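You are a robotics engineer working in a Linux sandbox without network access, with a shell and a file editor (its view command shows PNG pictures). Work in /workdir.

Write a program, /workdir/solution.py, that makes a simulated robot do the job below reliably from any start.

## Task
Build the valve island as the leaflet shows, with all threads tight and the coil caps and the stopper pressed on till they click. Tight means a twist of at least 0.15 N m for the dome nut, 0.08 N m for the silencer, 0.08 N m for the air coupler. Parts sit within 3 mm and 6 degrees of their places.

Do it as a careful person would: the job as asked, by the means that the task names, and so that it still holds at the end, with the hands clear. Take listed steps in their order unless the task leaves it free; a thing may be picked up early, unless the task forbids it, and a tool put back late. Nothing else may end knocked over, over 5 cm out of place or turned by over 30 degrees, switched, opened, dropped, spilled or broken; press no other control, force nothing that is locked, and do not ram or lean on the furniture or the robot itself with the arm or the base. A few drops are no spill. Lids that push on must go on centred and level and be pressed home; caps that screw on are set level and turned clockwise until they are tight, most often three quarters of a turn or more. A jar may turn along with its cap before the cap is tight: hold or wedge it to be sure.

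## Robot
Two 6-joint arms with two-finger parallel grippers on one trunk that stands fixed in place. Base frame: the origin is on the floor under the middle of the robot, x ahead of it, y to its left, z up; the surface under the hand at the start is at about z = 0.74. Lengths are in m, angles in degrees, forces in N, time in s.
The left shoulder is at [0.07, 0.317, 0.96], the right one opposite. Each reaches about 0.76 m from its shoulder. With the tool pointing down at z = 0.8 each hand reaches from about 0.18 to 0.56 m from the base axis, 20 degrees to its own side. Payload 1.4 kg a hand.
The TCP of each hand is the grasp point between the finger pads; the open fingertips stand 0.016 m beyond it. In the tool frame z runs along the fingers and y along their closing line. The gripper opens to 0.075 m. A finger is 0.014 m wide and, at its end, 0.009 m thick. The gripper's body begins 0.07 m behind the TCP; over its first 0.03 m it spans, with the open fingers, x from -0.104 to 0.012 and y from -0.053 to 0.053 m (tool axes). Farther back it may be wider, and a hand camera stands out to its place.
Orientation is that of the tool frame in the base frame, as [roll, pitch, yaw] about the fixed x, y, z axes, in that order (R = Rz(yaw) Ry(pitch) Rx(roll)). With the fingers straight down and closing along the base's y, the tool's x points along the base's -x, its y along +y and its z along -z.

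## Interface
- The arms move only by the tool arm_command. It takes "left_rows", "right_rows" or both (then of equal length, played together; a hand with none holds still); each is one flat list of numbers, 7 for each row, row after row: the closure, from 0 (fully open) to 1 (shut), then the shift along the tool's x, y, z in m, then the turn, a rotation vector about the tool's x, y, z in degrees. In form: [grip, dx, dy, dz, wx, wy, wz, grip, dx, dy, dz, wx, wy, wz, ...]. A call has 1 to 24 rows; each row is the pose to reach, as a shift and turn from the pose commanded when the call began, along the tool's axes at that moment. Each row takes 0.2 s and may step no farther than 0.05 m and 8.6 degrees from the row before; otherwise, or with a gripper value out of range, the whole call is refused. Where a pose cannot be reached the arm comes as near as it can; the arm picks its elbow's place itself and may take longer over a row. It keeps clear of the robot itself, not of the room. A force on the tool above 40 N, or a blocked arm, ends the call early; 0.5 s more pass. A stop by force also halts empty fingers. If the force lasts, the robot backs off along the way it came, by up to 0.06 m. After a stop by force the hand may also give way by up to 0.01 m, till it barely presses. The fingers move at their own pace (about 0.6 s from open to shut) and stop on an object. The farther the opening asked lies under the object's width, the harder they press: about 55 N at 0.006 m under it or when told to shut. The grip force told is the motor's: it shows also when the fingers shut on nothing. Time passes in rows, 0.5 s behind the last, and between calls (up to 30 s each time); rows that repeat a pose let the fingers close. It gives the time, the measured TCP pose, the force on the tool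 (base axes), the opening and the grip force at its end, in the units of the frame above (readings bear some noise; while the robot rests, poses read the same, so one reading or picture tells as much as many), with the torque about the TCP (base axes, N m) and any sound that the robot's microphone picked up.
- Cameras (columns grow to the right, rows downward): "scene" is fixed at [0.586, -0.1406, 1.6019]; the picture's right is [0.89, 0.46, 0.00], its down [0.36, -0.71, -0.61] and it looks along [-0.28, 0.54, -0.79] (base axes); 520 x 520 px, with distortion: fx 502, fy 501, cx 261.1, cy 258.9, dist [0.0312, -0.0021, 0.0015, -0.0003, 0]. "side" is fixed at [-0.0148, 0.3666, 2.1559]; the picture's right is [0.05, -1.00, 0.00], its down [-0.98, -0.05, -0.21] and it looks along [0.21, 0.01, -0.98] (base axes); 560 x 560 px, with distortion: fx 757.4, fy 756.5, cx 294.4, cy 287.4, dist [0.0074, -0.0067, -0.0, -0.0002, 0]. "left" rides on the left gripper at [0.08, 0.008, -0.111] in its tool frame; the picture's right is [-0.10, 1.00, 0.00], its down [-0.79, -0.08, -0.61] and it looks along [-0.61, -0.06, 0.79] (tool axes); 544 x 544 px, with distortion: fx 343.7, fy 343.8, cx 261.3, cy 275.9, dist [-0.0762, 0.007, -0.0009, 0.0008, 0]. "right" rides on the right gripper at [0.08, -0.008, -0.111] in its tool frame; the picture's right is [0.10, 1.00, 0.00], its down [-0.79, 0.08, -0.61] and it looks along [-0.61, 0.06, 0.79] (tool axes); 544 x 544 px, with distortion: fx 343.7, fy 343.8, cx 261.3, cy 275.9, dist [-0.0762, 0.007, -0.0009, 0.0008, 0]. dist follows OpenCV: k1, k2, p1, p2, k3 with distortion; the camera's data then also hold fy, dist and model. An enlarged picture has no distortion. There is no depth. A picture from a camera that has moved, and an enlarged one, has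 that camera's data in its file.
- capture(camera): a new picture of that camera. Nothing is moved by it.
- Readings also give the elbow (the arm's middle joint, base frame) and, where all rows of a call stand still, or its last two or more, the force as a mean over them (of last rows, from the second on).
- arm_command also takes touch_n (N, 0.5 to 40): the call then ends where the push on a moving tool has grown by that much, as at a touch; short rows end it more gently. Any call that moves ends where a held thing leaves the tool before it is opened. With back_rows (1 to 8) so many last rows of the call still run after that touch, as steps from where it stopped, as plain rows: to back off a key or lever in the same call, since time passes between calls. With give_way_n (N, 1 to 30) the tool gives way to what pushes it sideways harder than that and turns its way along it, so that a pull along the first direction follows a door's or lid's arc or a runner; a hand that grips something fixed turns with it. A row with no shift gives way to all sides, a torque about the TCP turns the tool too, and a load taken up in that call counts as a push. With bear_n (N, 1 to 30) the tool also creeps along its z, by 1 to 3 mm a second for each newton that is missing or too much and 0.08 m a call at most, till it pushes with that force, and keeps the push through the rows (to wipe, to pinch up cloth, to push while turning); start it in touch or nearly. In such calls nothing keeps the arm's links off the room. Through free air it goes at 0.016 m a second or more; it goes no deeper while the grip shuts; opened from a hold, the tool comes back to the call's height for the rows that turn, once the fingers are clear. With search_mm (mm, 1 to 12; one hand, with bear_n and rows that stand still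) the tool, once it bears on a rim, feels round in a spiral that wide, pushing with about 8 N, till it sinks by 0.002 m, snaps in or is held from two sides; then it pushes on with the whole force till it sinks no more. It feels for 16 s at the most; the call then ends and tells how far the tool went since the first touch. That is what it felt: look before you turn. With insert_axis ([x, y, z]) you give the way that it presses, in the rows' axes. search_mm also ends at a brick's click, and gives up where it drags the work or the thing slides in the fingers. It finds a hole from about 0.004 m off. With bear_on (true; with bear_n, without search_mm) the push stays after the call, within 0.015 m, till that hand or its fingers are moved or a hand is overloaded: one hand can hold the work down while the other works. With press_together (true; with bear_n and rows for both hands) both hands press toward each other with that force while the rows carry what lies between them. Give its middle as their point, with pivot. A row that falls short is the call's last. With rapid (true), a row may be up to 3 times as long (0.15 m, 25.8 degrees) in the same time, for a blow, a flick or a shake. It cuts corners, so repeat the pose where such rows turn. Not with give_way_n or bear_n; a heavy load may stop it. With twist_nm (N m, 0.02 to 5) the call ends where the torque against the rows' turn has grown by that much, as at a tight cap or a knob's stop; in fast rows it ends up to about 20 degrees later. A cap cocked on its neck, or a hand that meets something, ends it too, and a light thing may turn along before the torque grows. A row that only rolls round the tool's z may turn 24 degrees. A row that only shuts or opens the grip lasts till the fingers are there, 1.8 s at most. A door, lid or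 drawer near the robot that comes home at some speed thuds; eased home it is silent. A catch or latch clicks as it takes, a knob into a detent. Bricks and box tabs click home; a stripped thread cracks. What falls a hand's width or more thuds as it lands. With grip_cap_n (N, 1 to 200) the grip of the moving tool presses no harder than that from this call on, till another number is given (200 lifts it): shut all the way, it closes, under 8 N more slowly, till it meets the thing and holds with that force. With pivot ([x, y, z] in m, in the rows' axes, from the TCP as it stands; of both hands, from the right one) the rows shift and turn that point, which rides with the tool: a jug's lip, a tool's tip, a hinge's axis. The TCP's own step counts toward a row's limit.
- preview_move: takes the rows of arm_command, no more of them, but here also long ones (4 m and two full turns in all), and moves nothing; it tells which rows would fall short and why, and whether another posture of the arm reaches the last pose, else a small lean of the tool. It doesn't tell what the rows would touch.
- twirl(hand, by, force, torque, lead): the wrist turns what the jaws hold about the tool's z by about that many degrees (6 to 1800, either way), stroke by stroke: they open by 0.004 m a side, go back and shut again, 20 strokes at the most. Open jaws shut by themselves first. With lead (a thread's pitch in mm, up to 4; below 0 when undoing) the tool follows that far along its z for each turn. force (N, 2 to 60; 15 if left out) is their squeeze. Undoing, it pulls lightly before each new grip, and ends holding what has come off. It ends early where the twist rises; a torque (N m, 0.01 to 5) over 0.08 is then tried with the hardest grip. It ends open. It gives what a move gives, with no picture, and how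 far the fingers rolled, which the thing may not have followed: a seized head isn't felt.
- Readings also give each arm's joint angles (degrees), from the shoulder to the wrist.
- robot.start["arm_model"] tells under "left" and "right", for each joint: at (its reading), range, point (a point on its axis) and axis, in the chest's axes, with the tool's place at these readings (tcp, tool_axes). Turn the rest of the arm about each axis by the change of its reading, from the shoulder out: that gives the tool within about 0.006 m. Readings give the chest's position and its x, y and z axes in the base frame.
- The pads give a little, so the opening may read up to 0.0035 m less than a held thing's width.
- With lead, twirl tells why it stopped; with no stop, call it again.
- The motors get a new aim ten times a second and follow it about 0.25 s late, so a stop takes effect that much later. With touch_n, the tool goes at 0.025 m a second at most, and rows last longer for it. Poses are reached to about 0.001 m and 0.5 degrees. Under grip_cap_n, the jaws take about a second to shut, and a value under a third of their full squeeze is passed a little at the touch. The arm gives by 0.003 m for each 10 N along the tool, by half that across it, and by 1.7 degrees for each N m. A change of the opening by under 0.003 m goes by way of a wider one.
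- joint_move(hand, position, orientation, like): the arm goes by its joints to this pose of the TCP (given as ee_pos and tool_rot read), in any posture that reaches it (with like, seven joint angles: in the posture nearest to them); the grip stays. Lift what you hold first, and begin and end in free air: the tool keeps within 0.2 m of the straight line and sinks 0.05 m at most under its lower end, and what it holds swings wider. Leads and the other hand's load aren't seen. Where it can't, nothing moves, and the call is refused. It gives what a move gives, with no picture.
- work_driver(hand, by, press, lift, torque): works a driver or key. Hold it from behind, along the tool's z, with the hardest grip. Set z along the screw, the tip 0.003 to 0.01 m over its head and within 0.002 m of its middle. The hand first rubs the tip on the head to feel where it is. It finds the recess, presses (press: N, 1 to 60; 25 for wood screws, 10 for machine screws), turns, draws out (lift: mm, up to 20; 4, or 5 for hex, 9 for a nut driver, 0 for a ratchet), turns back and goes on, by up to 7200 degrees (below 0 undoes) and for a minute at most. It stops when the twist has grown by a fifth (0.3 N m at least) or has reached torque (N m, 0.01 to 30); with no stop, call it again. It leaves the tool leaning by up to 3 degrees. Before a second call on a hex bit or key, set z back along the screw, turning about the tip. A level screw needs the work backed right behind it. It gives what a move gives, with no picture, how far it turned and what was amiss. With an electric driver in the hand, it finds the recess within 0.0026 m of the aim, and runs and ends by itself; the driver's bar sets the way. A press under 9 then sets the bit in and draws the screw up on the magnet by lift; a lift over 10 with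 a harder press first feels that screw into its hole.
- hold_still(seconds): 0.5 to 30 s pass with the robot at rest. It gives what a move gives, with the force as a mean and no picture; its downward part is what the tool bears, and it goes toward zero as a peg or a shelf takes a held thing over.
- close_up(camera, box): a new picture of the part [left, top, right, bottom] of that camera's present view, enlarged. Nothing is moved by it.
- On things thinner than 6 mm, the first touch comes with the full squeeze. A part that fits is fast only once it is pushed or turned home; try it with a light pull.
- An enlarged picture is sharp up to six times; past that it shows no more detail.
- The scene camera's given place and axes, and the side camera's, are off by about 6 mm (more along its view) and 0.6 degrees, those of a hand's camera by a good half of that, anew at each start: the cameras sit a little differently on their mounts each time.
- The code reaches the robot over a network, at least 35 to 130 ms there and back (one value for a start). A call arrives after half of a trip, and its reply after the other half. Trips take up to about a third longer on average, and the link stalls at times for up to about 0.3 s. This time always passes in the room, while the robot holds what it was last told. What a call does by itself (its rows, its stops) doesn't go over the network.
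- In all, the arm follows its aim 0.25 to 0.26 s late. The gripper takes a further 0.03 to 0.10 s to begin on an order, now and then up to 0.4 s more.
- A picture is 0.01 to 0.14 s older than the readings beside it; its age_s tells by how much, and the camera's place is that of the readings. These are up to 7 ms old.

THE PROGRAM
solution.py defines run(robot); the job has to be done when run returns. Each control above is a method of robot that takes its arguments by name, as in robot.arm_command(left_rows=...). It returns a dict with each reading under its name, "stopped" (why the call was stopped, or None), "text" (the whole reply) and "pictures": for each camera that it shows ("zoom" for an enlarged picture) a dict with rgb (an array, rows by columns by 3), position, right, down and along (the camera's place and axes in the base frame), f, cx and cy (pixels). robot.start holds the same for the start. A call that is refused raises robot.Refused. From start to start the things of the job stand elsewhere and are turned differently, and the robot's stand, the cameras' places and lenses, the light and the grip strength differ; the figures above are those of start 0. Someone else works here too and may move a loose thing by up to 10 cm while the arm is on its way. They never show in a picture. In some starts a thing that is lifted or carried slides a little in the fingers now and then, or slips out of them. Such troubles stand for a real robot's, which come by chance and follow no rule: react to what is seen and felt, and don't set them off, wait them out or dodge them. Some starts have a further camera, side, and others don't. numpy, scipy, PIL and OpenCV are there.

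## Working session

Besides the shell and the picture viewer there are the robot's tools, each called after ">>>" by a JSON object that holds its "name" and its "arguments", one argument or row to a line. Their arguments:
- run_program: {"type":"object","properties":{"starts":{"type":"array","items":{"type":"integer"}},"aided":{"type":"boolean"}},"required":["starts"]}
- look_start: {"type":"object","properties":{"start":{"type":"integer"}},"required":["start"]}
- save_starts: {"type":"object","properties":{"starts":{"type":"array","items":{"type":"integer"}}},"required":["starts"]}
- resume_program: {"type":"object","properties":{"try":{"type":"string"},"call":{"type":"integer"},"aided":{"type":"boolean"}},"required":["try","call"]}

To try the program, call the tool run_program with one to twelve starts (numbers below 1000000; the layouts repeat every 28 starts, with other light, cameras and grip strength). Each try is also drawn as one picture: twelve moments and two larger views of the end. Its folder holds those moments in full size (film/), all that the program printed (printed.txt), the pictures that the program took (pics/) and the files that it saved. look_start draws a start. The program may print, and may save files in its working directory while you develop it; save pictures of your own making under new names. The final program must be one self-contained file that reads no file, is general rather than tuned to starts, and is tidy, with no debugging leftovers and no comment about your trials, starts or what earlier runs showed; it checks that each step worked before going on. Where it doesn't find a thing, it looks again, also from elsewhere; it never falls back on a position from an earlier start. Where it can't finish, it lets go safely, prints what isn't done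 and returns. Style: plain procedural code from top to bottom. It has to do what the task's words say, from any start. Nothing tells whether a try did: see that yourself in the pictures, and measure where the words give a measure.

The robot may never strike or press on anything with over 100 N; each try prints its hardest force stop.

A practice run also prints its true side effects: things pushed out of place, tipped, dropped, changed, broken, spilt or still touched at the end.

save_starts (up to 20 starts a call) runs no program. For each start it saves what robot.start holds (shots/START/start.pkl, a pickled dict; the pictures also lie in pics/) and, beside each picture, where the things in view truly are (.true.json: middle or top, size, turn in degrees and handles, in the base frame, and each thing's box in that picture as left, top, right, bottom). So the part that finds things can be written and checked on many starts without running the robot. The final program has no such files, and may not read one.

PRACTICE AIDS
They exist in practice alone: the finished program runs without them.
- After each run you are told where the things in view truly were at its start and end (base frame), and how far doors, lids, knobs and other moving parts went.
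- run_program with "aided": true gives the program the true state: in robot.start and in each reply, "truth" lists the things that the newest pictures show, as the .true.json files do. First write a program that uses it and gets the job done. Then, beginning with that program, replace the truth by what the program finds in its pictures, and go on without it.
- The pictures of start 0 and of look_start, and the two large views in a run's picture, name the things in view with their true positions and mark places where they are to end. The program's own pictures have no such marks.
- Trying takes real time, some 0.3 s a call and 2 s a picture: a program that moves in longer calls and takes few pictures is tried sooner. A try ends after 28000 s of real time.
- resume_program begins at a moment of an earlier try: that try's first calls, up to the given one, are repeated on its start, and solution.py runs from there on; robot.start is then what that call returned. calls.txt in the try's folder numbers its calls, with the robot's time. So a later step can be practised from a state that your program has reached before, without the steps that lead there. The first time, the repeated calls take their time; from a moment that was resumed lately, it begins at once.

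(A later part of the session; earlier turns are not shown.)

```bash
cd /workdir; cat src/k_handling.py
```

```text
# ---------------------------------------------------------------- taking and putting down

LEAST_RATE = 0.05 * DEG / MM


def glide(cell, hand, poses, opening=None, last=4 * MM):
    """Moves the tool through true poses on straight lines, slowing down toward the last one."""
    postures, start = [], tool_pose(cell, hand)
    for end in poses:
        gap = unshift(inverse(start) @ end)
        postures += straight(cell, hand, start, end, paced(norm(gap[:3]) + 0.2 * norm(gap[3:]), 8 * MM, 0.03, last if end is poses[-1] else 0.02))
        start = end
    return drive(cell, hand, [row(q, opening) for q in postures + postures[-1:]])


def draw_back(cell, hand):
    """Lifts a hand off the work; where the robot's body or anything else is in that way, by the roomiest of some others."""
    for attempt in range(4):
        tool = tool_pose(cell, hand)
        goal = backed_off(tool, HOVER)
        if attempt or gap_to_itself(hand, joints_for(cell, hand, goal[None]))[0] < 0:
            ways = cell.random.normal(size=(60, 3))
            ways *= np.sign(ways[:, 2:]) * HOVER / norm(ways)[:, None]
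            postures = [joints_for(cell, hand, moved(np.tile(tool, (len(ways), 1, 1)), ways * k)) for k in (0.4, 1)]
            gaps = sum(np.minimum(gaps_along(cell, hand, q, obstacles(cell)), 0.1 * room_in_joints(q)) for q in postures)
            goal = moved(tool, ways[(gaps + 0.2 * ways[:, 2]).argmax()])
        try:
            return glide(cell, hand, [goal], last=0.015)
        except RuntimeError as mishap:
            print(f"drawing back: {mishap}")


def run_in(cell, hand, goal, heights):
    """Joint readings at some distances before a pose, on a straight way along which no joint stands still.

    A joint that keeps turning one way keeps its friction, so the error seen at one stop holds for the next.
    """
    J = jacobian(hand, joints_for(cell, hand, goal))
    way = (goal - backed_off(goal, 1.0))[:3, 3]
    rates = np.linalg.solve(J, np.r_[way, 0, 0, 0])
    rates[[0, 2, 5]] = np.array([1, np.sign(rates[2]), -1]) * np.maximum(abs(rates[[0, 2, 5]]) * [0, 1, 0], LEAST_RATE)
    rates[[1, 3, 4]] = np.linalg.solve(J[:3, [1, 3, 4]], way - J[:3, [0, 2, 5]] @ rates[[0, 2, 5]])
    turning = J[3:] @ rates
    poses = [backed_off(goal, h) for h in heights]
    poses = np.array([pose(shift([0, 0, 0, *-turning * max(h, 0)])[:3, :3] @ T[:3, :3], T[:3, 3]) for h, T in zip(heights, poses)])
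    return joints_for(cell, hand, poses, np.sign(rates))


def arrive(cell, hand, goal, height, opening=None, without=()):
    """Travels to the stop at a height before a pose."""
    first, *rest = run_in(cell, hand, goal, height + np.array([16, 8, 3, 0]) * MM)
    travel(cell, hand, first, opening, without, rest)


def close_in(cell, hand, goal, height, free=True):
    """Goes on toward a pose till a height before it, taking up any error on the way."""
    arm = cell.arms[hand]
    now = norm((tool_pose(cell, hand) - goal)[:3, 3])
    k = paced(max(now - height, MM), 6 * MM, 10 * MM, 3 * MM)
    first, *rest = run_in(cell, hand, goal, [now, *now + (height - now) * k])
    taken_up = np.minimum(k * max(1, (now - height) / max(now - 2 * MM, MM)), 1)
    postures = [q + (arm.q - first) * (1 - share) for q, share in zip(rest, taken_up)]
    return drive(cell, hand, [row(q) for q in postures + postures[-1:]], free)


def bear_down(cell, hand, goal, force):
    """Lowers the tool slowly to a pose, and presses down there."""
    start = tool_pose(cell, hand)
    postures = straight(cell, hand, start, goal, paced(norm((goal - start)[:3, 3]), 3 * MM, 4 * MM, 3 * MM))
    push = np.r_[-force * UP, 0, 0, 0]
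    return drive(cell, hand, [row(q) for q in postures] + [row(postures[-1], push=push * k) for k in (0.5, 1, 1)], free=False)


def work_fingers(cell, hand, opening, force=None):
    """Opens or shuts the fingers where they are; shut, they press with the force."""
    options = {} if force is None else {"grip_cap_n": float(force)}
    rows = [float(np.clip(1 - opening / FULL_OPENING, 0, 1)), 0, 0, 0, 0, 0, 0]
    cell.arms[hand].opening = opening
    for attempt in range(2):
        reply = cell.robot.arm_command(**{hand + "_rows": rows}, **options)
        take_readings(cell, reply)
        if not reply["stopped"]:
            return
        lose_aim(cell, hand)


def others_than(cell, thing):
    return [other for other in cell.things if other is not thing]


def height_of(kind, T):
    """How far a part at the pose T is over the table."""
    return apply(T, MODELS[kind].corners)[:, 2].min() - TABLE


def ends_found(fit):
    """How clearly each edge point that faces along the bar, on its ends and holes, shows in a fit."""
    return np.interp(fit.found[(fit.facing[:, 0] > 0.3) & (fit.edges.hole | ~fit.edges.same)], [0.55, 0.8], [0, 1])


def end_merit(fit):
    return (ends_found(fit) - 0.25).sum()


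def slide_bar(cell, view, fit, others):
    """The bar's long edges fit anywhere along it: if its ends show elsewhere than in a fit, moves it there and says so."""
    if len(ends_found(fit)) < 4 or part_pose(cell)[2, 2] < 0.5 or end_merit(fit) > max(0.55 * len(ends_found(fit)), 4):
        return False
    bodies, prior = bodies_in(view, others), np.diag(np.array([4 * MM, MM, MM, DEG, 0.5 * DEG, 0.5 * DEG]) ** -2.0)
    starts = [fit.pose @ pose(p=[k * MM, 0, 0]) for k in range(-36, 37, 4)]
    best = max([fit, *filter(None, (fit_edges(view, T, MODELS["bar"].solids, bodies, prior, T, 5) for T in starts))], key=end_merit)
    if end_merit(best) < end_merit(fit) + 2.5 or ends_found(best).sum() < 5:
        return False
    cell.x[PART.start] += (inverse(fit.pose) @ best.pose)[0, 3]
    loosen_part(cell, part_pose(cell), np.array([1.5 * MM, 0.5 * MM, MM, DEG, 0.7 * DEG, 0.4 * DEG]))
    return True


def measure_part(cell, view, thing, least=0.4):
    """Finds the followed part in a view, if its edges fit at least that well; the coupler's are faint."""
    least, others = least - 0.15 * (thing.kind == "coupler"), others_than(cell, thing)
    fit = measure(cell, view, MODELS[thing.kind], lambda x: part_pose(cell, x), others, least)
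    if fit and thing.kind == "bar":
        if slide_bar(cell, view, fit, others):
            fit = measure(cell, view, MODELS["bar"], lambda x: part_pose(cell, x), others, least)
        fit = fit if fit and end_merit(fit) > -3 else None
    thing.pose = part_pose(cell)
    return fit


def view_part(cell, hand, thing, margin):
    """An enlarged picture of the followed part."""
    thing.pose = part_pose(cell)
    return shoot(cell, hand, middle_of(thing), MODELS[thing.kind].radius + margin)


def held_pose(cell):
    return cell.part_start @ shift(cell.x[PART])


def loosen_grip(cell, doubt):
    """Admits that the held part may have slid between the pads."""
    frame = tool_pose(cell, cell.holder) @ pose(p=0.5 * TIP * UP)
    loosen_part(cell, frame, doubt * np.array([1, 0.1, 1, 10, 50, 10]))


def find_in_hand(cell, view, thing):
    """Measures the held part, allowing for ever larger slides if it isn't where it was."""
    for doubt in (0, 1.5 * MM, 5 * MM):
        loosen_grip(cell, doubt)
        if measure_part(cell, view, thing):
            cell.arms[cell.holder].load = apply(held_pose(cell), body_balls(thing.kind)[:, :3])
            return
    raise RuntimeError(f"the {thing.kind} is not in the fingers as it was")


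def follow(cell, thing):
    """Has the filter follow a loose part from its last known place."""
    spin = min(3 * MM / MODELS[thing.kind].radius, 0.3) if MODELS[thing.kind].symmetry != ROUND or thing.pose[2, 2] < 0.9 else 0.01
    level = abs(height_of(thing.kind, thing.pose)) < 1.5 * MM and not crowded(thing, cell.things)
    set_part(cell, thing.pose, [4 * MM, 4 * MM, 0.3 * MM, 0.005, 0.005, spin] if level else [4 * MM, 4 * MM, 2.5 * MM, 0.07, 0.07, spin])


def look_closer(cell, thing):
    """Measures a loose part with a hand's camera; one that is not there is struck off, and False is given."""
    view = look_at(cell, middle_of(thing), (0.2, 0.38))
    follow(cell, thing)
    if view is not None and not measure_part(cell, view_part(cell, view.hand, thing, 0.02), thing):
        take_stock(cell, view)
    return any(thing is other for other in cell.things)


def note_grip(cell, hand, place):
    """Tells the filter that the fingers have drawn the part to their middle and, if its width says so, squared it."""
    reframe_part(cell, hand)
    askew = np.arccos(min(abs(held_pose(cell)[1, :3] @ place.axis), 1))
    frame = pose(tool_pose(cell, hand)[:3, :3], apply(part_pose(cell), place.point))
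    loosen_part(cell, frame, [0.7 * MM + 5 * MM * askew, 3 * MM, 0.4 * MM + 5 * MM * askew, 4 * DEG + askew / 2, DEG + askew / 4, 10 * DEG + askew / 2])
    doubt = 0.6 * DEG + askew * (0.4 if cell.arms[hand].width > place.width + MM else 0.05)

    def misfit(x):
        held = cell.part_start @ shift(x[PART])
        return np.array([apply(held, place.point)[1], held[0, :3] @ place.axis, held[2, :3] @ place.axis])
    learn(cell, misfit, np.diag(np.array([0.3 * MM, doubt, doubt]) ** -2.0))


def depth_of(thing, tool):
    """How far under a part's top the fingertips stand at a tool pose."""
    return apply(thing.pose, MODELS[thing.kind].corners)[:, 2].max() - apply(tool, TIP * UP)[2]


def best_opening(cell, thing, tool, width):
    """The opening that leaves the fingers most room between a part and all that is round it."""
    openings, columns = np.minimum(width + np.arange(6, 25, 3) * MM, FULL_OPENING), obstacles(cell, [thing])
    gaps = np.array([min(clearance(columns, tool[None], balls)[0], above_table(tool[None], balls)[0] + 7 * MM)
                     for balls in map(hand_balls, openings)])
    return openings[(np.exp((width - openings) / (6 * MM)) + np.exp(-gaps / (3 * MM))).argmin()]


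def hover_over(cell, plan):
    """Brings the open fingers over a part and measures it; tells whether the planned grasp still suits it.

    A part that the platform will hide from there is measured from elsewhere first.
    """
    hand, thing, grasp = plan.hand, plan.thing, plan.grasp
    hidden = sight_gaps(backed_off(thing.pose @ grasp.tool, HOVER), thing.pose @ grasp.tool) < 6 * MM
    if hidden and not look_closer(cell, thing):
        return False
    for attempt in range(3):
        goal = thing.pose @ grasp.tool
        arrive(cell, hand, goal, max(HOVER, depth_of(thing, goal) + 12 * MM), best_opening(cell, thing, goal, grasp.opening))
        if not hidden:
            follow(cell, thing)
        if not measure_part(cell, view_part(cell, hand, thing, 0.018), thing) and not hidden:
            cell.things = others_than(cell, thing)
            take_stock(cell, shoot(cell, hand))
            return False
        gap = unshift(inverse(goal) @ thing.pose @ grasp.tool)
        cost = pose_costs(cell, hand, (thing.pose @ grasp.tool)[None], grasp.opening + 6 * MM, obstacles(cell, [thing]))
        if cost == np.inf and norm((thing.pose - plan.start)[:3, 3]) > 2 * MM:
            return False
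        if norm(gap[:3]) < 7 * MM and norm(gap[3:]) < 6 * DEG:
            return True
    return False


def line_up(cell, hand, goal, width):
    """Moves the hovering fingers sideways till a part of some width is sure to pass between them."""
    height = norm((tool_pose(cell, hand) - goal)[:3, 3])
    for attempt in range(3):
        if abs((inverse(goal) @ tool_pose(cell, hand))[1, 3]) > max((cell.arms[hand].opening - width) / 2 - 3 * MM, (2.5 + attempt) * MM):
            glide(cell, hand, [backed_off(goal, height)], last=2 * MM)


def reach_grip(cell, hand, goal, place, slack=3.5 * MM):
    """Lowers the open fingers round a part and corrects where they end; for a flat part they come down on its support."""
    beyond, weights = (0, [1, 0.7, 1]) if place.floor else (-3 * MM, [0.6, 0.2, 0.5])
    close_in(cell, hand, goal, beyond, bool(place.floor))
    for attempt in range(5 if place.floor else 3):
        miss = (tool_pose(cell, hand) - goal)[:3, 3]
        if norm(miss @ goal[:3, :3] * weights) < (2.5 + 0.3 * attempt) * MM:
            break
        if place.floor and attempt < 4 and cell.arms[hand].force[2] < 4:
            glide(cell, hand, [goal], last=2 * MM)
        elif not place.floor and attempt < 2:
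            glide(cell, hand, [backed_off(goal, 10 * MM)])
            close_in(cell, hand, moved(goal, miss * [-0.5, -0.5, 0]), beyond, False)
    if miss[2] > slack:
        raise RuntimeError("the fingers are held up on their way down")


def shut_on(cell, hand, thing, place, widest=0.0):
    """Grips a part, and checks its width."""
    work_fingers(cell, hand, 0, place.force)
    if not place.width - 2.8 * MM < cell.arms[hand].width < max(place.width, widest) + 4.5 * MM:
        raise RuntimeError(f"the fingers missed the {thing.kind}")


def take(cell, plan):
    """Grips a part, a nut above its flange, and lifts it; gives False where it turns out to lie otherwise than planned."""
    hand, thing, grasp = plan.hand, plan.thing, plan.grasp
    thing.pose, cell.handled = plan.start, thing
    cell.tried.append(plan.start @ grasp.tool)
    if not hover_over(cell, plan):
        return False
    line_up(cell, hand, thing.pose @ grasp.tool, grasp.opening)
    close_in(cell, hand, thing.pose @ grasp.tool, 12 * MM)
    measure_part(cell, view_part(cell, hand, thing, 0.01), thing)
    reach_grip(cell, hand, thing.pose @ grasp.tool, grasp.site, 9 * MM)
    opening = cell.arms[hand].opening
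    shut_on(cell, hand, thing, grasp.site, grasp.opening)
    if thing.kind == "nut" and cell.arms[hand].width > grasp.site.width + 1.3 * MM and thing.pose[2, 2] > 0.9:
        higher = moved(tool_pose(cell, hand), 2.5 * MM * UP)
        work_fingers(cell, hand, opening)
        glide(cell, hand, [higher], last=2 * MM)
        shut_on(cell, hand, thing, grasp.site, grasp.opening)
    note_grip(cell, hand, grasp.site)
    glide(cell, hand, [backed_off(tool_pose(cell, hand), HOVER)], last=0.015)
    find_in_hand(cell, view_part(cell, hand, thing, 0.008), thing)
    cell.tried.pop()
    return True


def let_go(cell, hand, thing):
    """Opens the fingers a little and draws them up, clear of the part; the robot may have eased its aim meanwhile."""
    arm, tool = cell.arms[hand], tool_pose(cell, hand)
    reframe_part(cell, None)
    thing.pose, arm.load = part_pose(cell), np.zeros((0, 3))
    work_fingers(cell, hand, best_opening(cell, thing, tool, arm.width) * 0.7 + arm.width * 0.3)
    arm.lag_doubt[:3, :3] += 0.15 * AIM_LOST[:3, :3]
    glide(cell, hand, [backed_off(tool, max(depth_of(thing, tool) + 12 * MM, 25 * MM))], last=0.015)


def lower_onto(cell, hand, thing, goal):
    """Carries the held part over a pose, sees how it lies in the fingers, and lowers it."""
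    for attempt in range(2):
        arrive(cell, hand, goal @ inverse(held_pose(cell)), 20 * MM, without=[thing])
        before = held_pose(cell)
        loosen_grip(cell, 0.3 * MM)
        find_in_hand(cell, view_part(cell, hand, thing, 0.008), thing)
        if norm(unshift(inverse(before) @ held_pose(cell))[3:]) < 5 * DEG:
            break
    close_in(cell, hand, goal @ inverse(held_pose(cell)), -2 * MM, False)


def put_aside(cell, thing, later_costs=None):
    """Sets the held part down, upright if its grip allows, on a free spot that later_costs(spots, columns) favours."""
    hand, columns = cell.holder, obstacles(cell, [thing])
    for attempt in range(3):
        spots = free_spots(cell, thing.kind, columns)
        onward = later_costs(spots, columns) if later_costs else np.zeros(12 * len(spots))
        release = plan_release(cell, hand, thing, inverse(held_pose(cell)), cell.arms[hand].width, spots, onward, columns)
        if release.cost == np.inf:
            release.pose = release.rest = moved(thing.pose, UP * (5 * MM - height_of(thing.kind, thing.pose)))
        lower_onto(cell, hand, thing, release.pose)
        landed = height_of(thing.kind, part_pose(cell)) < 9 * MM
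        if not landed or release.pose[2, 2] < 0.999:
            cell.tried.append(tool_pose(cell, hand))
        if landed or attempt == 2:
            break
        glide(cell, hand, [backed_off(tool_pose(cell, hand), HOVER)], last=0.015)
        loosen_manifold(cell, 3 * MM)
    let_go(cell, hand, thing)
    thing.pose = moved(release.rest, (thing.pose - release.pose)[:3, 3] * [1, 1, 0])
```

```bash
cd /workdir; cat src/f_motion.py; cat dev/rig.py; cat dev/lint.py
```

```text
# ---------------------------------------------------------------- moving the soft arms
#
# A joint rests off its command by a bias and by its friction. A second filter learns both for each arm,
# with the shifts that the controller adds to its aim, and each row is commanded that much beyond its goal.

LAG_USUAL = np.r_[np.zeros(15), np.array([0.33, 0.6, 0.45, 0.62, 0.62, 0.52]) * DEG, np.array([0.06, 0.05, 0.1]) * DEG]
LAG_DOUBT = np.r_[np.full(3, 5 * MM), np.full(3, 0.5 * DEG), np.array([0.1, 0.3, 0.3, 0.3, 0.3, 0.3, 0.06, 0.1, 0.5]) * DEG,
                  np.array([0.12, 0.35, 0.25, 0.2, 0.2, 0.2, 0.03, 0.04, 0.1]) * DEG]
LAG_LIMIT = np.r_[np.full(6, np.inf), np.full(6, 1.3 * DEG), 2.5 * LAG_DOUBT[12:]]
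AIM_LOST = np.diag(np.r_[np.full(3, 10 * MM), np.full(3, 1.5 * DEG)]) ** 2
AIM_SCATTER = np.diag(np.r_[0.5 * MM, 0.5 * MM, 0.75 * MM, np.full(3, 0.15 * DEG)]) ** 2
PRESLIDING = 0.13 * DEG
WRIST_DELAY = np.array([0, 0, 0, 1, 1, 1]) * 0.4
SETTLING_TIME = 1.15
NO_PUSH = np.zeros(6)
FREE_AIR_FORCE = 11


def lag_terms(q, lean):
    """The lag of each joint behind its command is this matrix times the arm's lag parameters."""
    load = np.diag(weight_torque(q))[:, 1:4]
    return np.hstack([np.zeros((6, 6)), np.eye(6), load, -np.diag(lean), -abs(load) * np.reshape(lean, (6, 1))])


def new_arm(hand, start):
    q = joints_read(start, hand)
    return Record(q=q, aim=forward(hand, q), lean=np.zeros(6), run_in=np.zeros(6),
                  opening=FULL_OPENING, width=start[hand + "_gripper_width"], easy_elbow=40 * DEG,
                  lag=LAG_USUAL.copy(), lag_doubt=np.diag(LAG_DOUBT) ** 2, mount=camera_mount(hand),
                  force=np.zeros(3), moment=np.zeros(3), calibrated=False, load=np.zeros((0, 3)))


def aim_gap(arm, hand, lean):
    """How far the aim that would explain the joints' rest lies from the supposed one, along and about the base axes."""
    implied = forward(hand, arm.q - lag_terms(arm.q, lean) @ arm.lag)
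    return np.r_[(implied - arm.aim)[:3, 3], unshift(implied @ inverse(arm.aim))[3:]]


def learn_lag(arm, hand, free):
    """Compares where the joints came to rest with their command, and judges from that which way they lean."""
    J, gap = jacobian(hand, arm.q), aim_gap(arm, hand, arm.lean)
    to_joints = np.linalg.pinv(J, 0.01)
    friction = -lag_terms(arm.q, np.ones(6))[:, 15:] @ arm.lag[15:]
    A = np.hstack([np.eye(6), J @ lag_terms(arm.q, arm.lean)[:, 6:]])
    noise = AIM_SCATTER + J @ np.diag(0.05 * DEG + friction * np.exp(-arm.run_in / (0.35 * DEG))) ** 2 @ J.T
    if free and gap @ np.linalg.solve(A @ arm.lag_doubt @ A.T + noise, gap) > 20:
        free = (abs(to_joints @ aim_gap(arm, hand, np.zeros(6))) > friction + 0.5 * DEG).any()
        arm.lag_doubt[:3, :3] += AIM_LOST[:3, :3] * (1 if free else 0.04)
        arm.lag_doubt[:6, :6] += np.diag(gap ** 2) * free
    if free:
        gain = arm.lag_doubt @ A.T @ np.linalg.inv(A @ arm.lag_doubt @ A.T + noise)
        arm.lag = np.clip(arm.lag + gain @ gap, LAG_USUAL - LAG_LIMIT, LAG_USUAL + LAG_LIMIT)
        arm.lag_doubt = arm.lag_doubt - gain @ A @ arm.lag_doubt
        arm.aim = pose(shift(arm.lag[:6])[:3, :3] @ arm.aim[:3, :3], arm.aim[:3, 3] + arm.lag[:3])
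        arm.lag[:6] = 0
    felt = np.clip(-to_joints @ aim_gap(arm, hand, np.zeros(6)) / np.maximum(friction, 0.1 * DEG), -1, 1)
    arm.run_in = arm.run_in * free
    arm.lean = np.where(arm.run_in > 0.6 * DEG, arm.lean, felt)


def take_readings(cell, reply):
    cell.clock = reply["clock"] - time.process_time()
    cell.sounds += reply["text"].partition("heard:")[2].partition("\n")[0]
    for hand, arm in cell.arms.items():
        q = joints_read(reply, hand)
        age_calibration(cell, hand, norm(q - arm.q))
        arm.q, arm.width = q, reply[hand + "_gripper_width"]
        arm.force = np.array(reply.get(hand + "_mean force", reply[hand + "_ft_force"]))
        arm.moment = np.array(reply[hand + "_moment"])


def lose_aim(cell, hand):
    """After a stop, or a move that the robot made by itself, its aim is only known to be near the tool."""
    arm = cell.arms[hand]
    arm.lean, arm.run_in = np.zeros(6), np.zeros(6)
    arm.aim = forward(hand, arm.q - lag_terms(arm.q, arm.lean) @ arm.lag)
    arm.lag_doubt[:6, :6] += AIM_LOST


def trouble(arm, text):
    """The mishap for a move that went wrong; an arm that was stretched out at the time will shun that more."""
    if arm.q[2] < STRETCHED:
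        arm.easy_elbow = min(arm.easy_elbow + 5 * DEG, 55 * DEG)
    return RuntimeError(text)


def row(q, opening=None, push=NO_PUSH):
    """One row of a move: joint readings to reach, the fingers' opening, and a force and torque to exert."""
    return Record(q=q, opening=opening, push=push)


def drive(cell, hand, rows, free=True, **options):
    """Plays rows; free tells that they end touching nothing. Gives whether twist_nm ended them; other stops are mishaps."""
    arm = cell.arms[hand]
    q, lean, run_in, last, opening = arm.q, arm.lean, arm.run_in, arm.aim, arm.opening
    steps = []
    for r in rows:
        step = r.q - q
        run_in = np.where(step * lean >= 0, run_in, 0) + abs(step)
        q, lean = r.q, np.clip(lean + step / PRESLIDING, -1, 1)
        command = q - lag_terms(q, lean) @ arm.lag + WRIST_DELAY * step * (r is not rows[-1])
        if r.push.any():
            command = command + jacobian(hand, q).T @ r.push / STIFFNESS
        goal = forward(hand, np.clip(bent(command, max(command[2], LOWEST[2])), LOWEST, HIGHEST))
        opening = opening if r.opening is None else r.opening
        gap = unshift(inverse(last) @ goal)
        n = int(max(norm(gap[:3]) / 0.049, norm(gap[3:]) / (8.5 * DEG))) + 1
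        steps += [(last @ shift(gap * (k + 1) / n), opening) for k in range(n)]
        last = goal
    travel = norm(q - arm.q)
    for some in np.array_split(range(len(steps)), (len(steps) + 23) // 24):
        numbers, back, began = [], inverse(arm.aim), cell.clock
        for goal, opening in steps[some[0]:some[-1] + 1]:
            x = unshift(back @ goal)
            numbers += [np.clip(1 - opening / FULL_OPENING, 0, 1), *x[:3], *(x[3:] / DEG)]
        reply = cell.robot.arm_command(**{hand + "_rows": [float(x) for x in numbers]}, **options)
        take_readings(cell, reply)
        way = (goal - arm.aim)[:3, 3]
        carry = np.eye(len(arm.lag))
        carry[:3, 3:6] = np.cross(way, np.eye(3))
        arm.lag_doubt = carry @ arm.lag_doubt @ carry.T
        arm.aim, arm.opening = goal, opening
        if reply["stopped"] or "out of reach" in reply["text"]:
            lose_aim(cell, hand)
            if "twist_nm" in options and reply["stopped"] and "left the tool" not in reply["stopped"]:
                return True
            raise trouble(arm, reply["stopped"] or "a pose was out of reach")
        cell.extra = cell.clock - began - 0.2 * len(numbers) / 7
        if cell.extra > SETTLING_TIME:
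            arm.lag_doubt[:3, :3] += np.eye(3) * min(MM + 0.03 * norm(way), 0.01) ** 2
    arm.lean, arm.run_in = lean, run_in
    arm.lag_doubt += np.diag(np.r_[np.full(3, 0.2 * MM), np.zeros(3), np.full(6, 0.08 * DEG * np.sqrt(travel + 0.02)), np.zeros(12)]) ** 2
    learn_lag(arm, hand, free and arm.force[2] < 3 and norm(arm.force) < FREE_AIR_FORCE)
    return False


def straight(cell, hand, start, end, steps):
    """Joint readings along a straight line between two true tool poses; steps are fractions of the way."""
    turning = unshift(inverse(start) @ end)[3:]
    poses = np.array([pose(start[:3, :3] @ shift([0, 0, 0, *turning * k])[:3, :3], start[:3, 3] + (end - start)[:3, 3] * k)
                      for k in [0.0, *steps]])
    lean = np.clip(np.diff(joints_for(cell, hand, poses), axis=0) / PRESLIDING, -1, 1)
    return list(joints_for(cell, hand, poses[1:], lean))


def paced(length, first, top, last):
    """Fractions of a way for rows whose steps grow from first up to top and shrink again to last."""
    marks, step = [0.0], first / 2
    while marks[-1] < length:
        step = min(2 * step, top, max(last, (length - marks[-1]) / 2.2))
        marks.append(marks[-1] + step)
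    return np.array(marks[1:] or [1.0]) / (marks[-1] or 1.0)


def swing(hand, start, end):
    """Joint readings on the direct way between two postures, one for each row."""
    poses = [forward(hand, start + (end - start) * k / 6) for k in range(7)]
    gaps = np.array([unshift(inverse(a) @ b) for a, b in zip(poses, poses[1:])])
    n = int(6 * max(norm(gaps[:, :3]).max() / 0.045, norm(gaps[:, 3:]).max() / (7.8 * DEG))) + 1
    if min(start[2], end[2]) < STRETCHED:
        n = max(n, int(abs(end[2] - start[2]) / (5 * DEG)) + 1)
    return [start + (end - start) * (k + 1) / n for k in range(n)]
# development wrapper: logs calls, keeps pictures with their cameras, saves checkpoints
import os;os.environ['OMP_NUM_THREADS']=os.environ['OPENBLAS_NUM_THREADS']='1'
import sys,time,pickle,json,traceback,copy
sys.path.insert(0,'/workdir/dev')
import numpy as np,cv2,types
cv2.setNumThreads(1)
import build
prog=types.ModuleType('prog');sys.modules['prog']=prog;SRC=build.source();open('prog_used.py','w').write(SRC);exec(compile(SRC,os.path.abspath('prog_used.py'),'exec'),prog.__dict__)
from prog import *
np.set_printoptions(precision=2,suppress=True,linewidth=200)
LOG=open('log.txt','w');T0=time.time()
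G=types.SimpleNamespace(calls=0,clock=0,truth=None,n=0,last=None)
def log(*a):
    print('[%d %.0f/%.0f/%.0f]'%(G.calls,G.clock,time.time()-T0,time.process_time()),*a,file=LOG);LOG.flush()
class Proxy:
    def __init__(s,r):s.r=r;s.start=r.start;s.Refused=r.Refused;G.truth=r.start.get('truth');s.f=open('texts.txt','w')
    def __getattr__(s,n):
        f=getattr(s.r,n)
        def call(**k):
            try:r=f(**k)
            finally:G.calls+=1
            G.clock=r.get('clock',G.clock);G.truth=r.get('truth') or G.truth;G.last=r
            print(G.calls,n,{a:(len(b)//7 if 'rows' in a and isinstance(b,list) else b) for a,b in k.items()},'\n',r['text'] if n not in('capture','close_up') else '',file=s.f);s.f.flush()
            if r.get('stopped'):log('  STOP',n,r['stopped'])
            if 'heard:' in r['text']:log('  HEARD',r['text'].partition('heard:')[2].partition('\n')[0])
            return r
        return call
def keep(name,obj):pickle.dump(obj,open(name+'.pkl','wb'))
def snap(cell):
    c=copy.copy(cell);c.robot=None;return c
def pack(v):
    u=copy.copy(v);u.rgb=cv2.imencode('.jpg',v.rgb,[1,97,cv2.IMWRITE_JPEG_SAMPLING_FACTOR,cv2.IMWRITE_JPEG_SAMPLING_FACTOR_444])[1];u.hidden=cv2.imencode('.png',v.hidden)[1];return u
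def light(cell):
    c=snap(cell);c.work=None;c.lenses={k:Record(**{**vars(l),'rgb':np.zeros((len(l.rgb),1,3),np.uint8),'hidden':np.zeros((len(l.rgb),1),np.uint8)}) for k,l in c.lenses.items()};return c
def hook(name):
    def deco(w):
        f=getattr(prog,name);g=lambda *a,**k:w(f,*a,**k);setattr(prog,name,g);globals()[name]=g;return g
    return deco
DRIVES=open('drives.pkl','wb');os.makedirs('m',exist_ok=True)
NAME={id(m):k for k,m in MODELS.items()}
@hook('fit_edges')
def _(f,*a,**k):
    r=f(*a,**k)
    if r is not None and (getattr(G,'fit',None) is None or r.quality>G.fit.quality):G.fit=r
    return r
@hook('learn_fit')
def _(f,*a,**k):
    G.strain=f(*a,**k);return G.strain
@hook('measure')
def _(f,cell,view,shape,place,*a,**k):
    G.n+=1;G.fit=None;G.strain=-1;name='work' if shape is cell.work else NAME.get(id(shape),'fingers');before=inverse(camera_pose(cell,view.hand))@place(cell.x)
    keep('m/%03d'%G.n,dict(cell=light(cell),view=pack(view),name=name,others=a[0] if a else k.get('others',()),call=G.calls))
    r=f(cell,view,shape,place,*a,**k);after=inverse(camera_pose(cell,view.hand))@place(cell.x);d=unshift(inverse(before)@after)
    im=view.rgb[:,:,::-1].copy();im[view.hidden>0]=im[view.hidden>0]*.8+[40,0,0]
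    if G.fit is not None:
        for p in project(view,apply(G.fit.pose,G.fit.edges.points)):cv2.circle(im,tuple(int(round(x*16)) for x in p),12,(0,0,255) if r is None else (255,0,255),-1,cv2.LINE_AA,4)
    cv2.imwrite('m/%03d_%s.jpg'%(G.n,name),im)
    log('  measure',G.n,name,'OK' if r else 'FAIL','q %.2f sup %d strain %.1f'%((G.fit.quality,G.fit.found.sum(),G.strain) if G.fit else (0,0,0)),'moved',d[:3]/MM,d[3:]/DEG)
    return r
@hook('drive')
def _(f,cell,hand,rows,*a,**k):
    arm=cell.arms[hand];b=dict(hand=hand,q0=arm.q,aim0=arm.aim,lag0=arm.lag.copy(),lean0=arm.lean,t0=cell.clock,rows=[(r.q,r.push) for r in rows],opt=k,load=len(arm.load))
    r=f(cell,hand,rows,*a,**k);pickle.dump(dict(b,q1=arm.q,aim1=arm.aim,lag1=arm.lag.copy(),t1=cell.clock,extra=cell.extra,F=arm.force),DRIVES);DRIVES.flush();e=(forward(hand,arm.q)-forward(hand,rows[-1].q))[:3,3]
    log('  drive',hand,len(rows),k or '','err',e/MM,'dq',(arm.q-rows[-1].q)/DEG,'F',arm.force,'Mz %.2f'%arm.moment[2],'w %.1f'%(arm.width/MM),'z %.1f'%((tool_pose(cell,hand)[2,3]-TABLE)/MM),'T' if cell.extra>SETTLING_TIME else '');return r
def guarded(f):
    def run(robot):
        try:f(Proxy(robot))
        except Exception:log(traceback.format_exc());print(traceback.format_exc()[-600:])
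        import resource;log('end rss',resource.getrusage(0).ru_maxrss//1024)
    return run
def checkpoint(name,cell,**k):
    keep('ck_'+name,dict(cell=snap(cell),calls=G.calls,**k));log('CHECKPOINT',name,G.calls)
def restore(robot,path):
    d=pickle.load(open('/workdir/runs/'+path+'.pkl','rb'));d['cell'].robot=robot;d['cell'].clock=robot.start['clock']-time.process_time();G.calls=d['calls'];return Record(**d)
def brief(cell,plan):
    e=seat_error(cell,plan.seat);arm=cell.arms[plan.hand]
    return 'off %s %s F %s M %s w %.1f'%(e[:3]/MM,e[3:]/DEG,arm.force,arm.moment,arm.width/MM)
def pl(p):return 'plan %s %s cost %.1f w %.0f tilt %.0f %s'%(p.thing.kind,p.hand,p.cost,p.grasp.site.width/MM,np.arccos(-(p.start@p.grasp.tool)[2,2])/DEG,'relay askew %.0f'%(norm(unshift(inverse(p.grasp.tool)@p.grasp.squared)[3:])/DEG) if p.seat is None else '') if p else 'no plan'

START=int(os.getcwd().split('start')[-1]) if 'start' in os.getcwd() else 0
def where(t):return '%s %s up %s'%(t.kind,np.round(t.pose[:3,3]/MM-[0,0,740]),t.pose[2,:3])
@hook('plan_move')
def _(f,cell,*a,**k):
    p=f(cell,*a,**k);log(pl(p),where(p.thing) if p else '');return p
@hook('work_on')
def _(f,cell,seat):
    log('WORK',seat.kind,seat.pose[:2,3]/MM);G.seat=seat
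    try:return f(cell,seat)
    except Exception as e:
        log('MISHAP',repr(e),'in',[x.name for x in traceback.extract_tb(e.__traceback__) if x.name not in('_','<lambda>')][1:]);keep('mishap%d'%G.calls,light(cell));raise
@hook('enter')
def _(f,cell,plan,*a):
    G.plan=plan;G.looks=0;r=f(cell,plan,*a);log('ENTERED',plan.thing.kind,'tries',G.looks//2,brief(cell,plan));return r
@hook('look_at_seat')
def _(f,cell,*a,**k):
    r=f(cell,*a,**k);G.looks+=1;log('  seat',brief(cell,G.plan));return r
@hook('check_seat')
def _(f,cell,hand,thing,*a):
    seat=pose(thing.seat[:3,:3],a[0].pose[:3,3])
    try:return f(cell,hand,thing,*a)
    finally:e=seat_error(cell,seat);log('CHECK',thing.kind,e[:3]/MM,e[3:]/DEG,'manifold',cell.x[MANIFOLD]/[MM,MM,DEG])
@hook('shut_on')
def _(f,cell,hand,thing,place,*a):
    o=cell.arms[hand].width;d=(inverse(tool_pose(cell,hand))@thing.pose)
    try:return f(cell,hand,thing,place,*a)
    finally:log('  shut',thing.kind,'from %.1f to %.1f (%.1f)'%(o/MM,cell.arms[hand].width/MM,place.width/MM),'site in tool',apply(d,place.point)/MM)
@hook('take_stock')
def _(f,cell,view,*a):
    old=list(cell.things);G.stock=getattr(G,'stock',0)+1;keep('stock%02d'%G.stock,dict(cell=light(cell),view=pack(view)));r=f(cell,view,*a)
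    gone=[t for t in old if all(t is not u for u in cell.things)];new=[t for t in cell.things if all(t is not u for u in old)]
    log('STOCK',G.stock,view.hand,'gone',[where(t) for t in gone],'new',[where(t) for t in new] if len(new)<9 else len(new),'missing',{k:n-sum(t.kind==k for t in cell.things) for k,n in WANTED.items() if n!=sum(t.kind==k for t in cell.things)});return r
@hook('plan_stroke')
def _(f,cell,*a):
    r=f(cell,*a);log(' stroke',r.hand,'angle %.0f tilt %.0f w %.0f'%(r.angle/DEG,np.arccos(-r.grip[2,2])/DEG,r.site.width/MM),'manifold',cell.x[MANIFOLD]/[MM,MM,DEG]);return r
@hook('turn_held')
def _(f,cell,hand,thing,*a,**k):
    T=tool_pose(cell,hand);r=f(cell,hand,thing,*a,**k);d=unshift(tool_pose(cell,hand)@inverse(T))[5];d=d if d<.5 else d-2*np.pi;thing.total=getattr(thing,'total',0)-d
    e=seat_error(cell,thing.seat);log(' turned %.0f total %.0f'%(-d/DEG,thing.total/DEG),'twist %.2f'%a[2],r,'off',e[:3]/MM,e[3:5]/DEG,'F',cell.arms[hand].force,'M',cell.arms[hand].moment,'w %.1f'%(cell.arms[hand].width/MM));return r
@hook('start_thread')
def _(f,cell,hand,thing):
    G.pull=tool_pose(cell,hand)[2,3];return f(cell,hand,thing)
@hook('let_go')
def _(f,cell,hand,thing):
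    if getattr(G,'pull',None):log(' PULL rose %.1f'%((tool_pose(cell,hand)[2,3]-G.pull)/MM),'F',cell.arms[hand].force);G.pull=None
    return f(cell,hand,thing)
@hook('plan_release')
def _(f,cell,hand,*a):
    r=f(cell,hand,*a)
    if cell.holder:log('release cost %.1f'%r.cost,*(() if r.cost==np.inf else (np.round(r.pose[:2,3]/MM),'lean %.0f up %.1f'%(np.arccos(min(r.pose[2,2],1))/DEG,r.rest[2,2]))))
    return r
@hook('recover')
def _(f,cell):
    log('RECOVER')
    try:return f(cell)
    except Exception as e:log('MISHAP',repr(e),'in',[x.name for x in traceback.extract_tb(e.__traceback__) if x.name not in('_','<lambda>')][1:]);raise
@hook('finish_seat')
def _(f,cell,seat):
    keep('ck%02d'%[s is seat for s in itertools.chain(*STEPS)].index(True),dict(cell=light(cell),calls=G.calls));r=f(cell,seat);log('DONE',seat.kind);return r
@hook('take_inventory')
def _(f,cell):
    f(cell);log('OPENED')
def resume(robot,run,n):
    d=pickle.load(open('/workdir/runs/%s/ck%02d.pkl'%(run,n),'rb'));cell=d['cell'];cell.robot=robot;cell.clock=robot.start['clock']-time.process_time();G.calls=d['calls'];remodel(cell);return cell
@hook('push_part')
def _(f,cell,thing,*a):
    log('WORK push',where(thing));keep('push%d'%G.calls,light(cell))
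    try:r=f(cell,thing,*a);log('PUSHED',r,[where(t) for t in loose_parts(cell,thing.kind)]);return r
    except Exception as e:
        log('MISHAP',repr(e),'in',[x.name for x in traceback.extract_tb(e.__traceback__) if x.name not in('_','<lambda>')][1:]);keep('mishap%d'%G.calls,light(cell));raise
@hook('plan_push')
def _(f,cell,*a):
    P=f(cell,*a)
    if P.cost==np.inf:log('no push');return P
    log('plan push',P.hand,'cost %.1f'%P.cost,np.round(P.way/MM),'fingers' if P.pick is None else 'bar x%.0f pick %.1f'%(P.pick.grasp.site.point[0]/MM,P.pick.cost));return P
@hook('sweep')
def _(f,cell,P,held):
    log('SWEEP cost %.1f'%P.cost,np.round(P.way/MM),'tilt %.0f'%(np.arccos(-P.path[2][2,2])/DEG),'slope %.0f'%(-np.arcsin((P.path[2]@held_pose(cell))[2,0])/DEG));return f(cell,P,held)
@hook('bring_nearer')
def _(f,cell,thing):
    log('WORK near',where(thing));keep('near%d'%G.calls,light(cell))
    try:return f(cell,thing)
    except Exception as e:
        log('MISHAP',repr(e),'in',[x.name for x in traceback.extract_tb(e.__traceback__) if x.name not in('_','<lambda>')][1:]);raise
@hook('take')
def _(f,cell,p):
    if time.process_time()>LIMIT:raise KeyError('CPU limit')
    log(' take',p.thing.kind,p.hand,'gcost %.1f'%p.grasp.cost);return f(cell,p)
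@hook('survey')
def _(f,cell):
    if time.process_time()>LIMIT:raise KeyError('CPU limit')
    return f(cell)
LIMIT=900
from util import *
import ast,builtins
src=open('/workdir/dev/prog.py').read();tree=ast.parse(src)
top=set(dir(prog))|set(dir(builtins));used=set()
for f in [n for n in tree.body if isinstance(n,ast.FunctionDef)]:
    loc={n.id for n in ast.walk(f) if isinstance(n,ast.Name) and isinstance(n.ctx,ast.Store)}|{n.arg for n in ast.walk(f) if isinstance(n,ast.arg)}|{n.name for n in ast.walk(f) if isinstance(n,(ast.FunctionDef,ast.ExceptHandler))}
    ld={n.id for n in ast.walk(f) if isinstance(n,ast.Name) and isinstance(n.ctx,ast.Load)}
    if ld-loc-top:print('undefined',f.name,ld-loc-top)
    un={n for n in loc-ld if n not in(f.name,'_','attempt',None)}
    if un:print('unused local',f.name,un)
ld={n.id for n in ast.walk(tree) if isinstance(n,ast.Name) and isinstance(n.ctx,ast.Load)}
print('unused',[n for n in dir(prog) if n not in ld and not n.startswith('__')],len(src.split('\n')),'lines')
```

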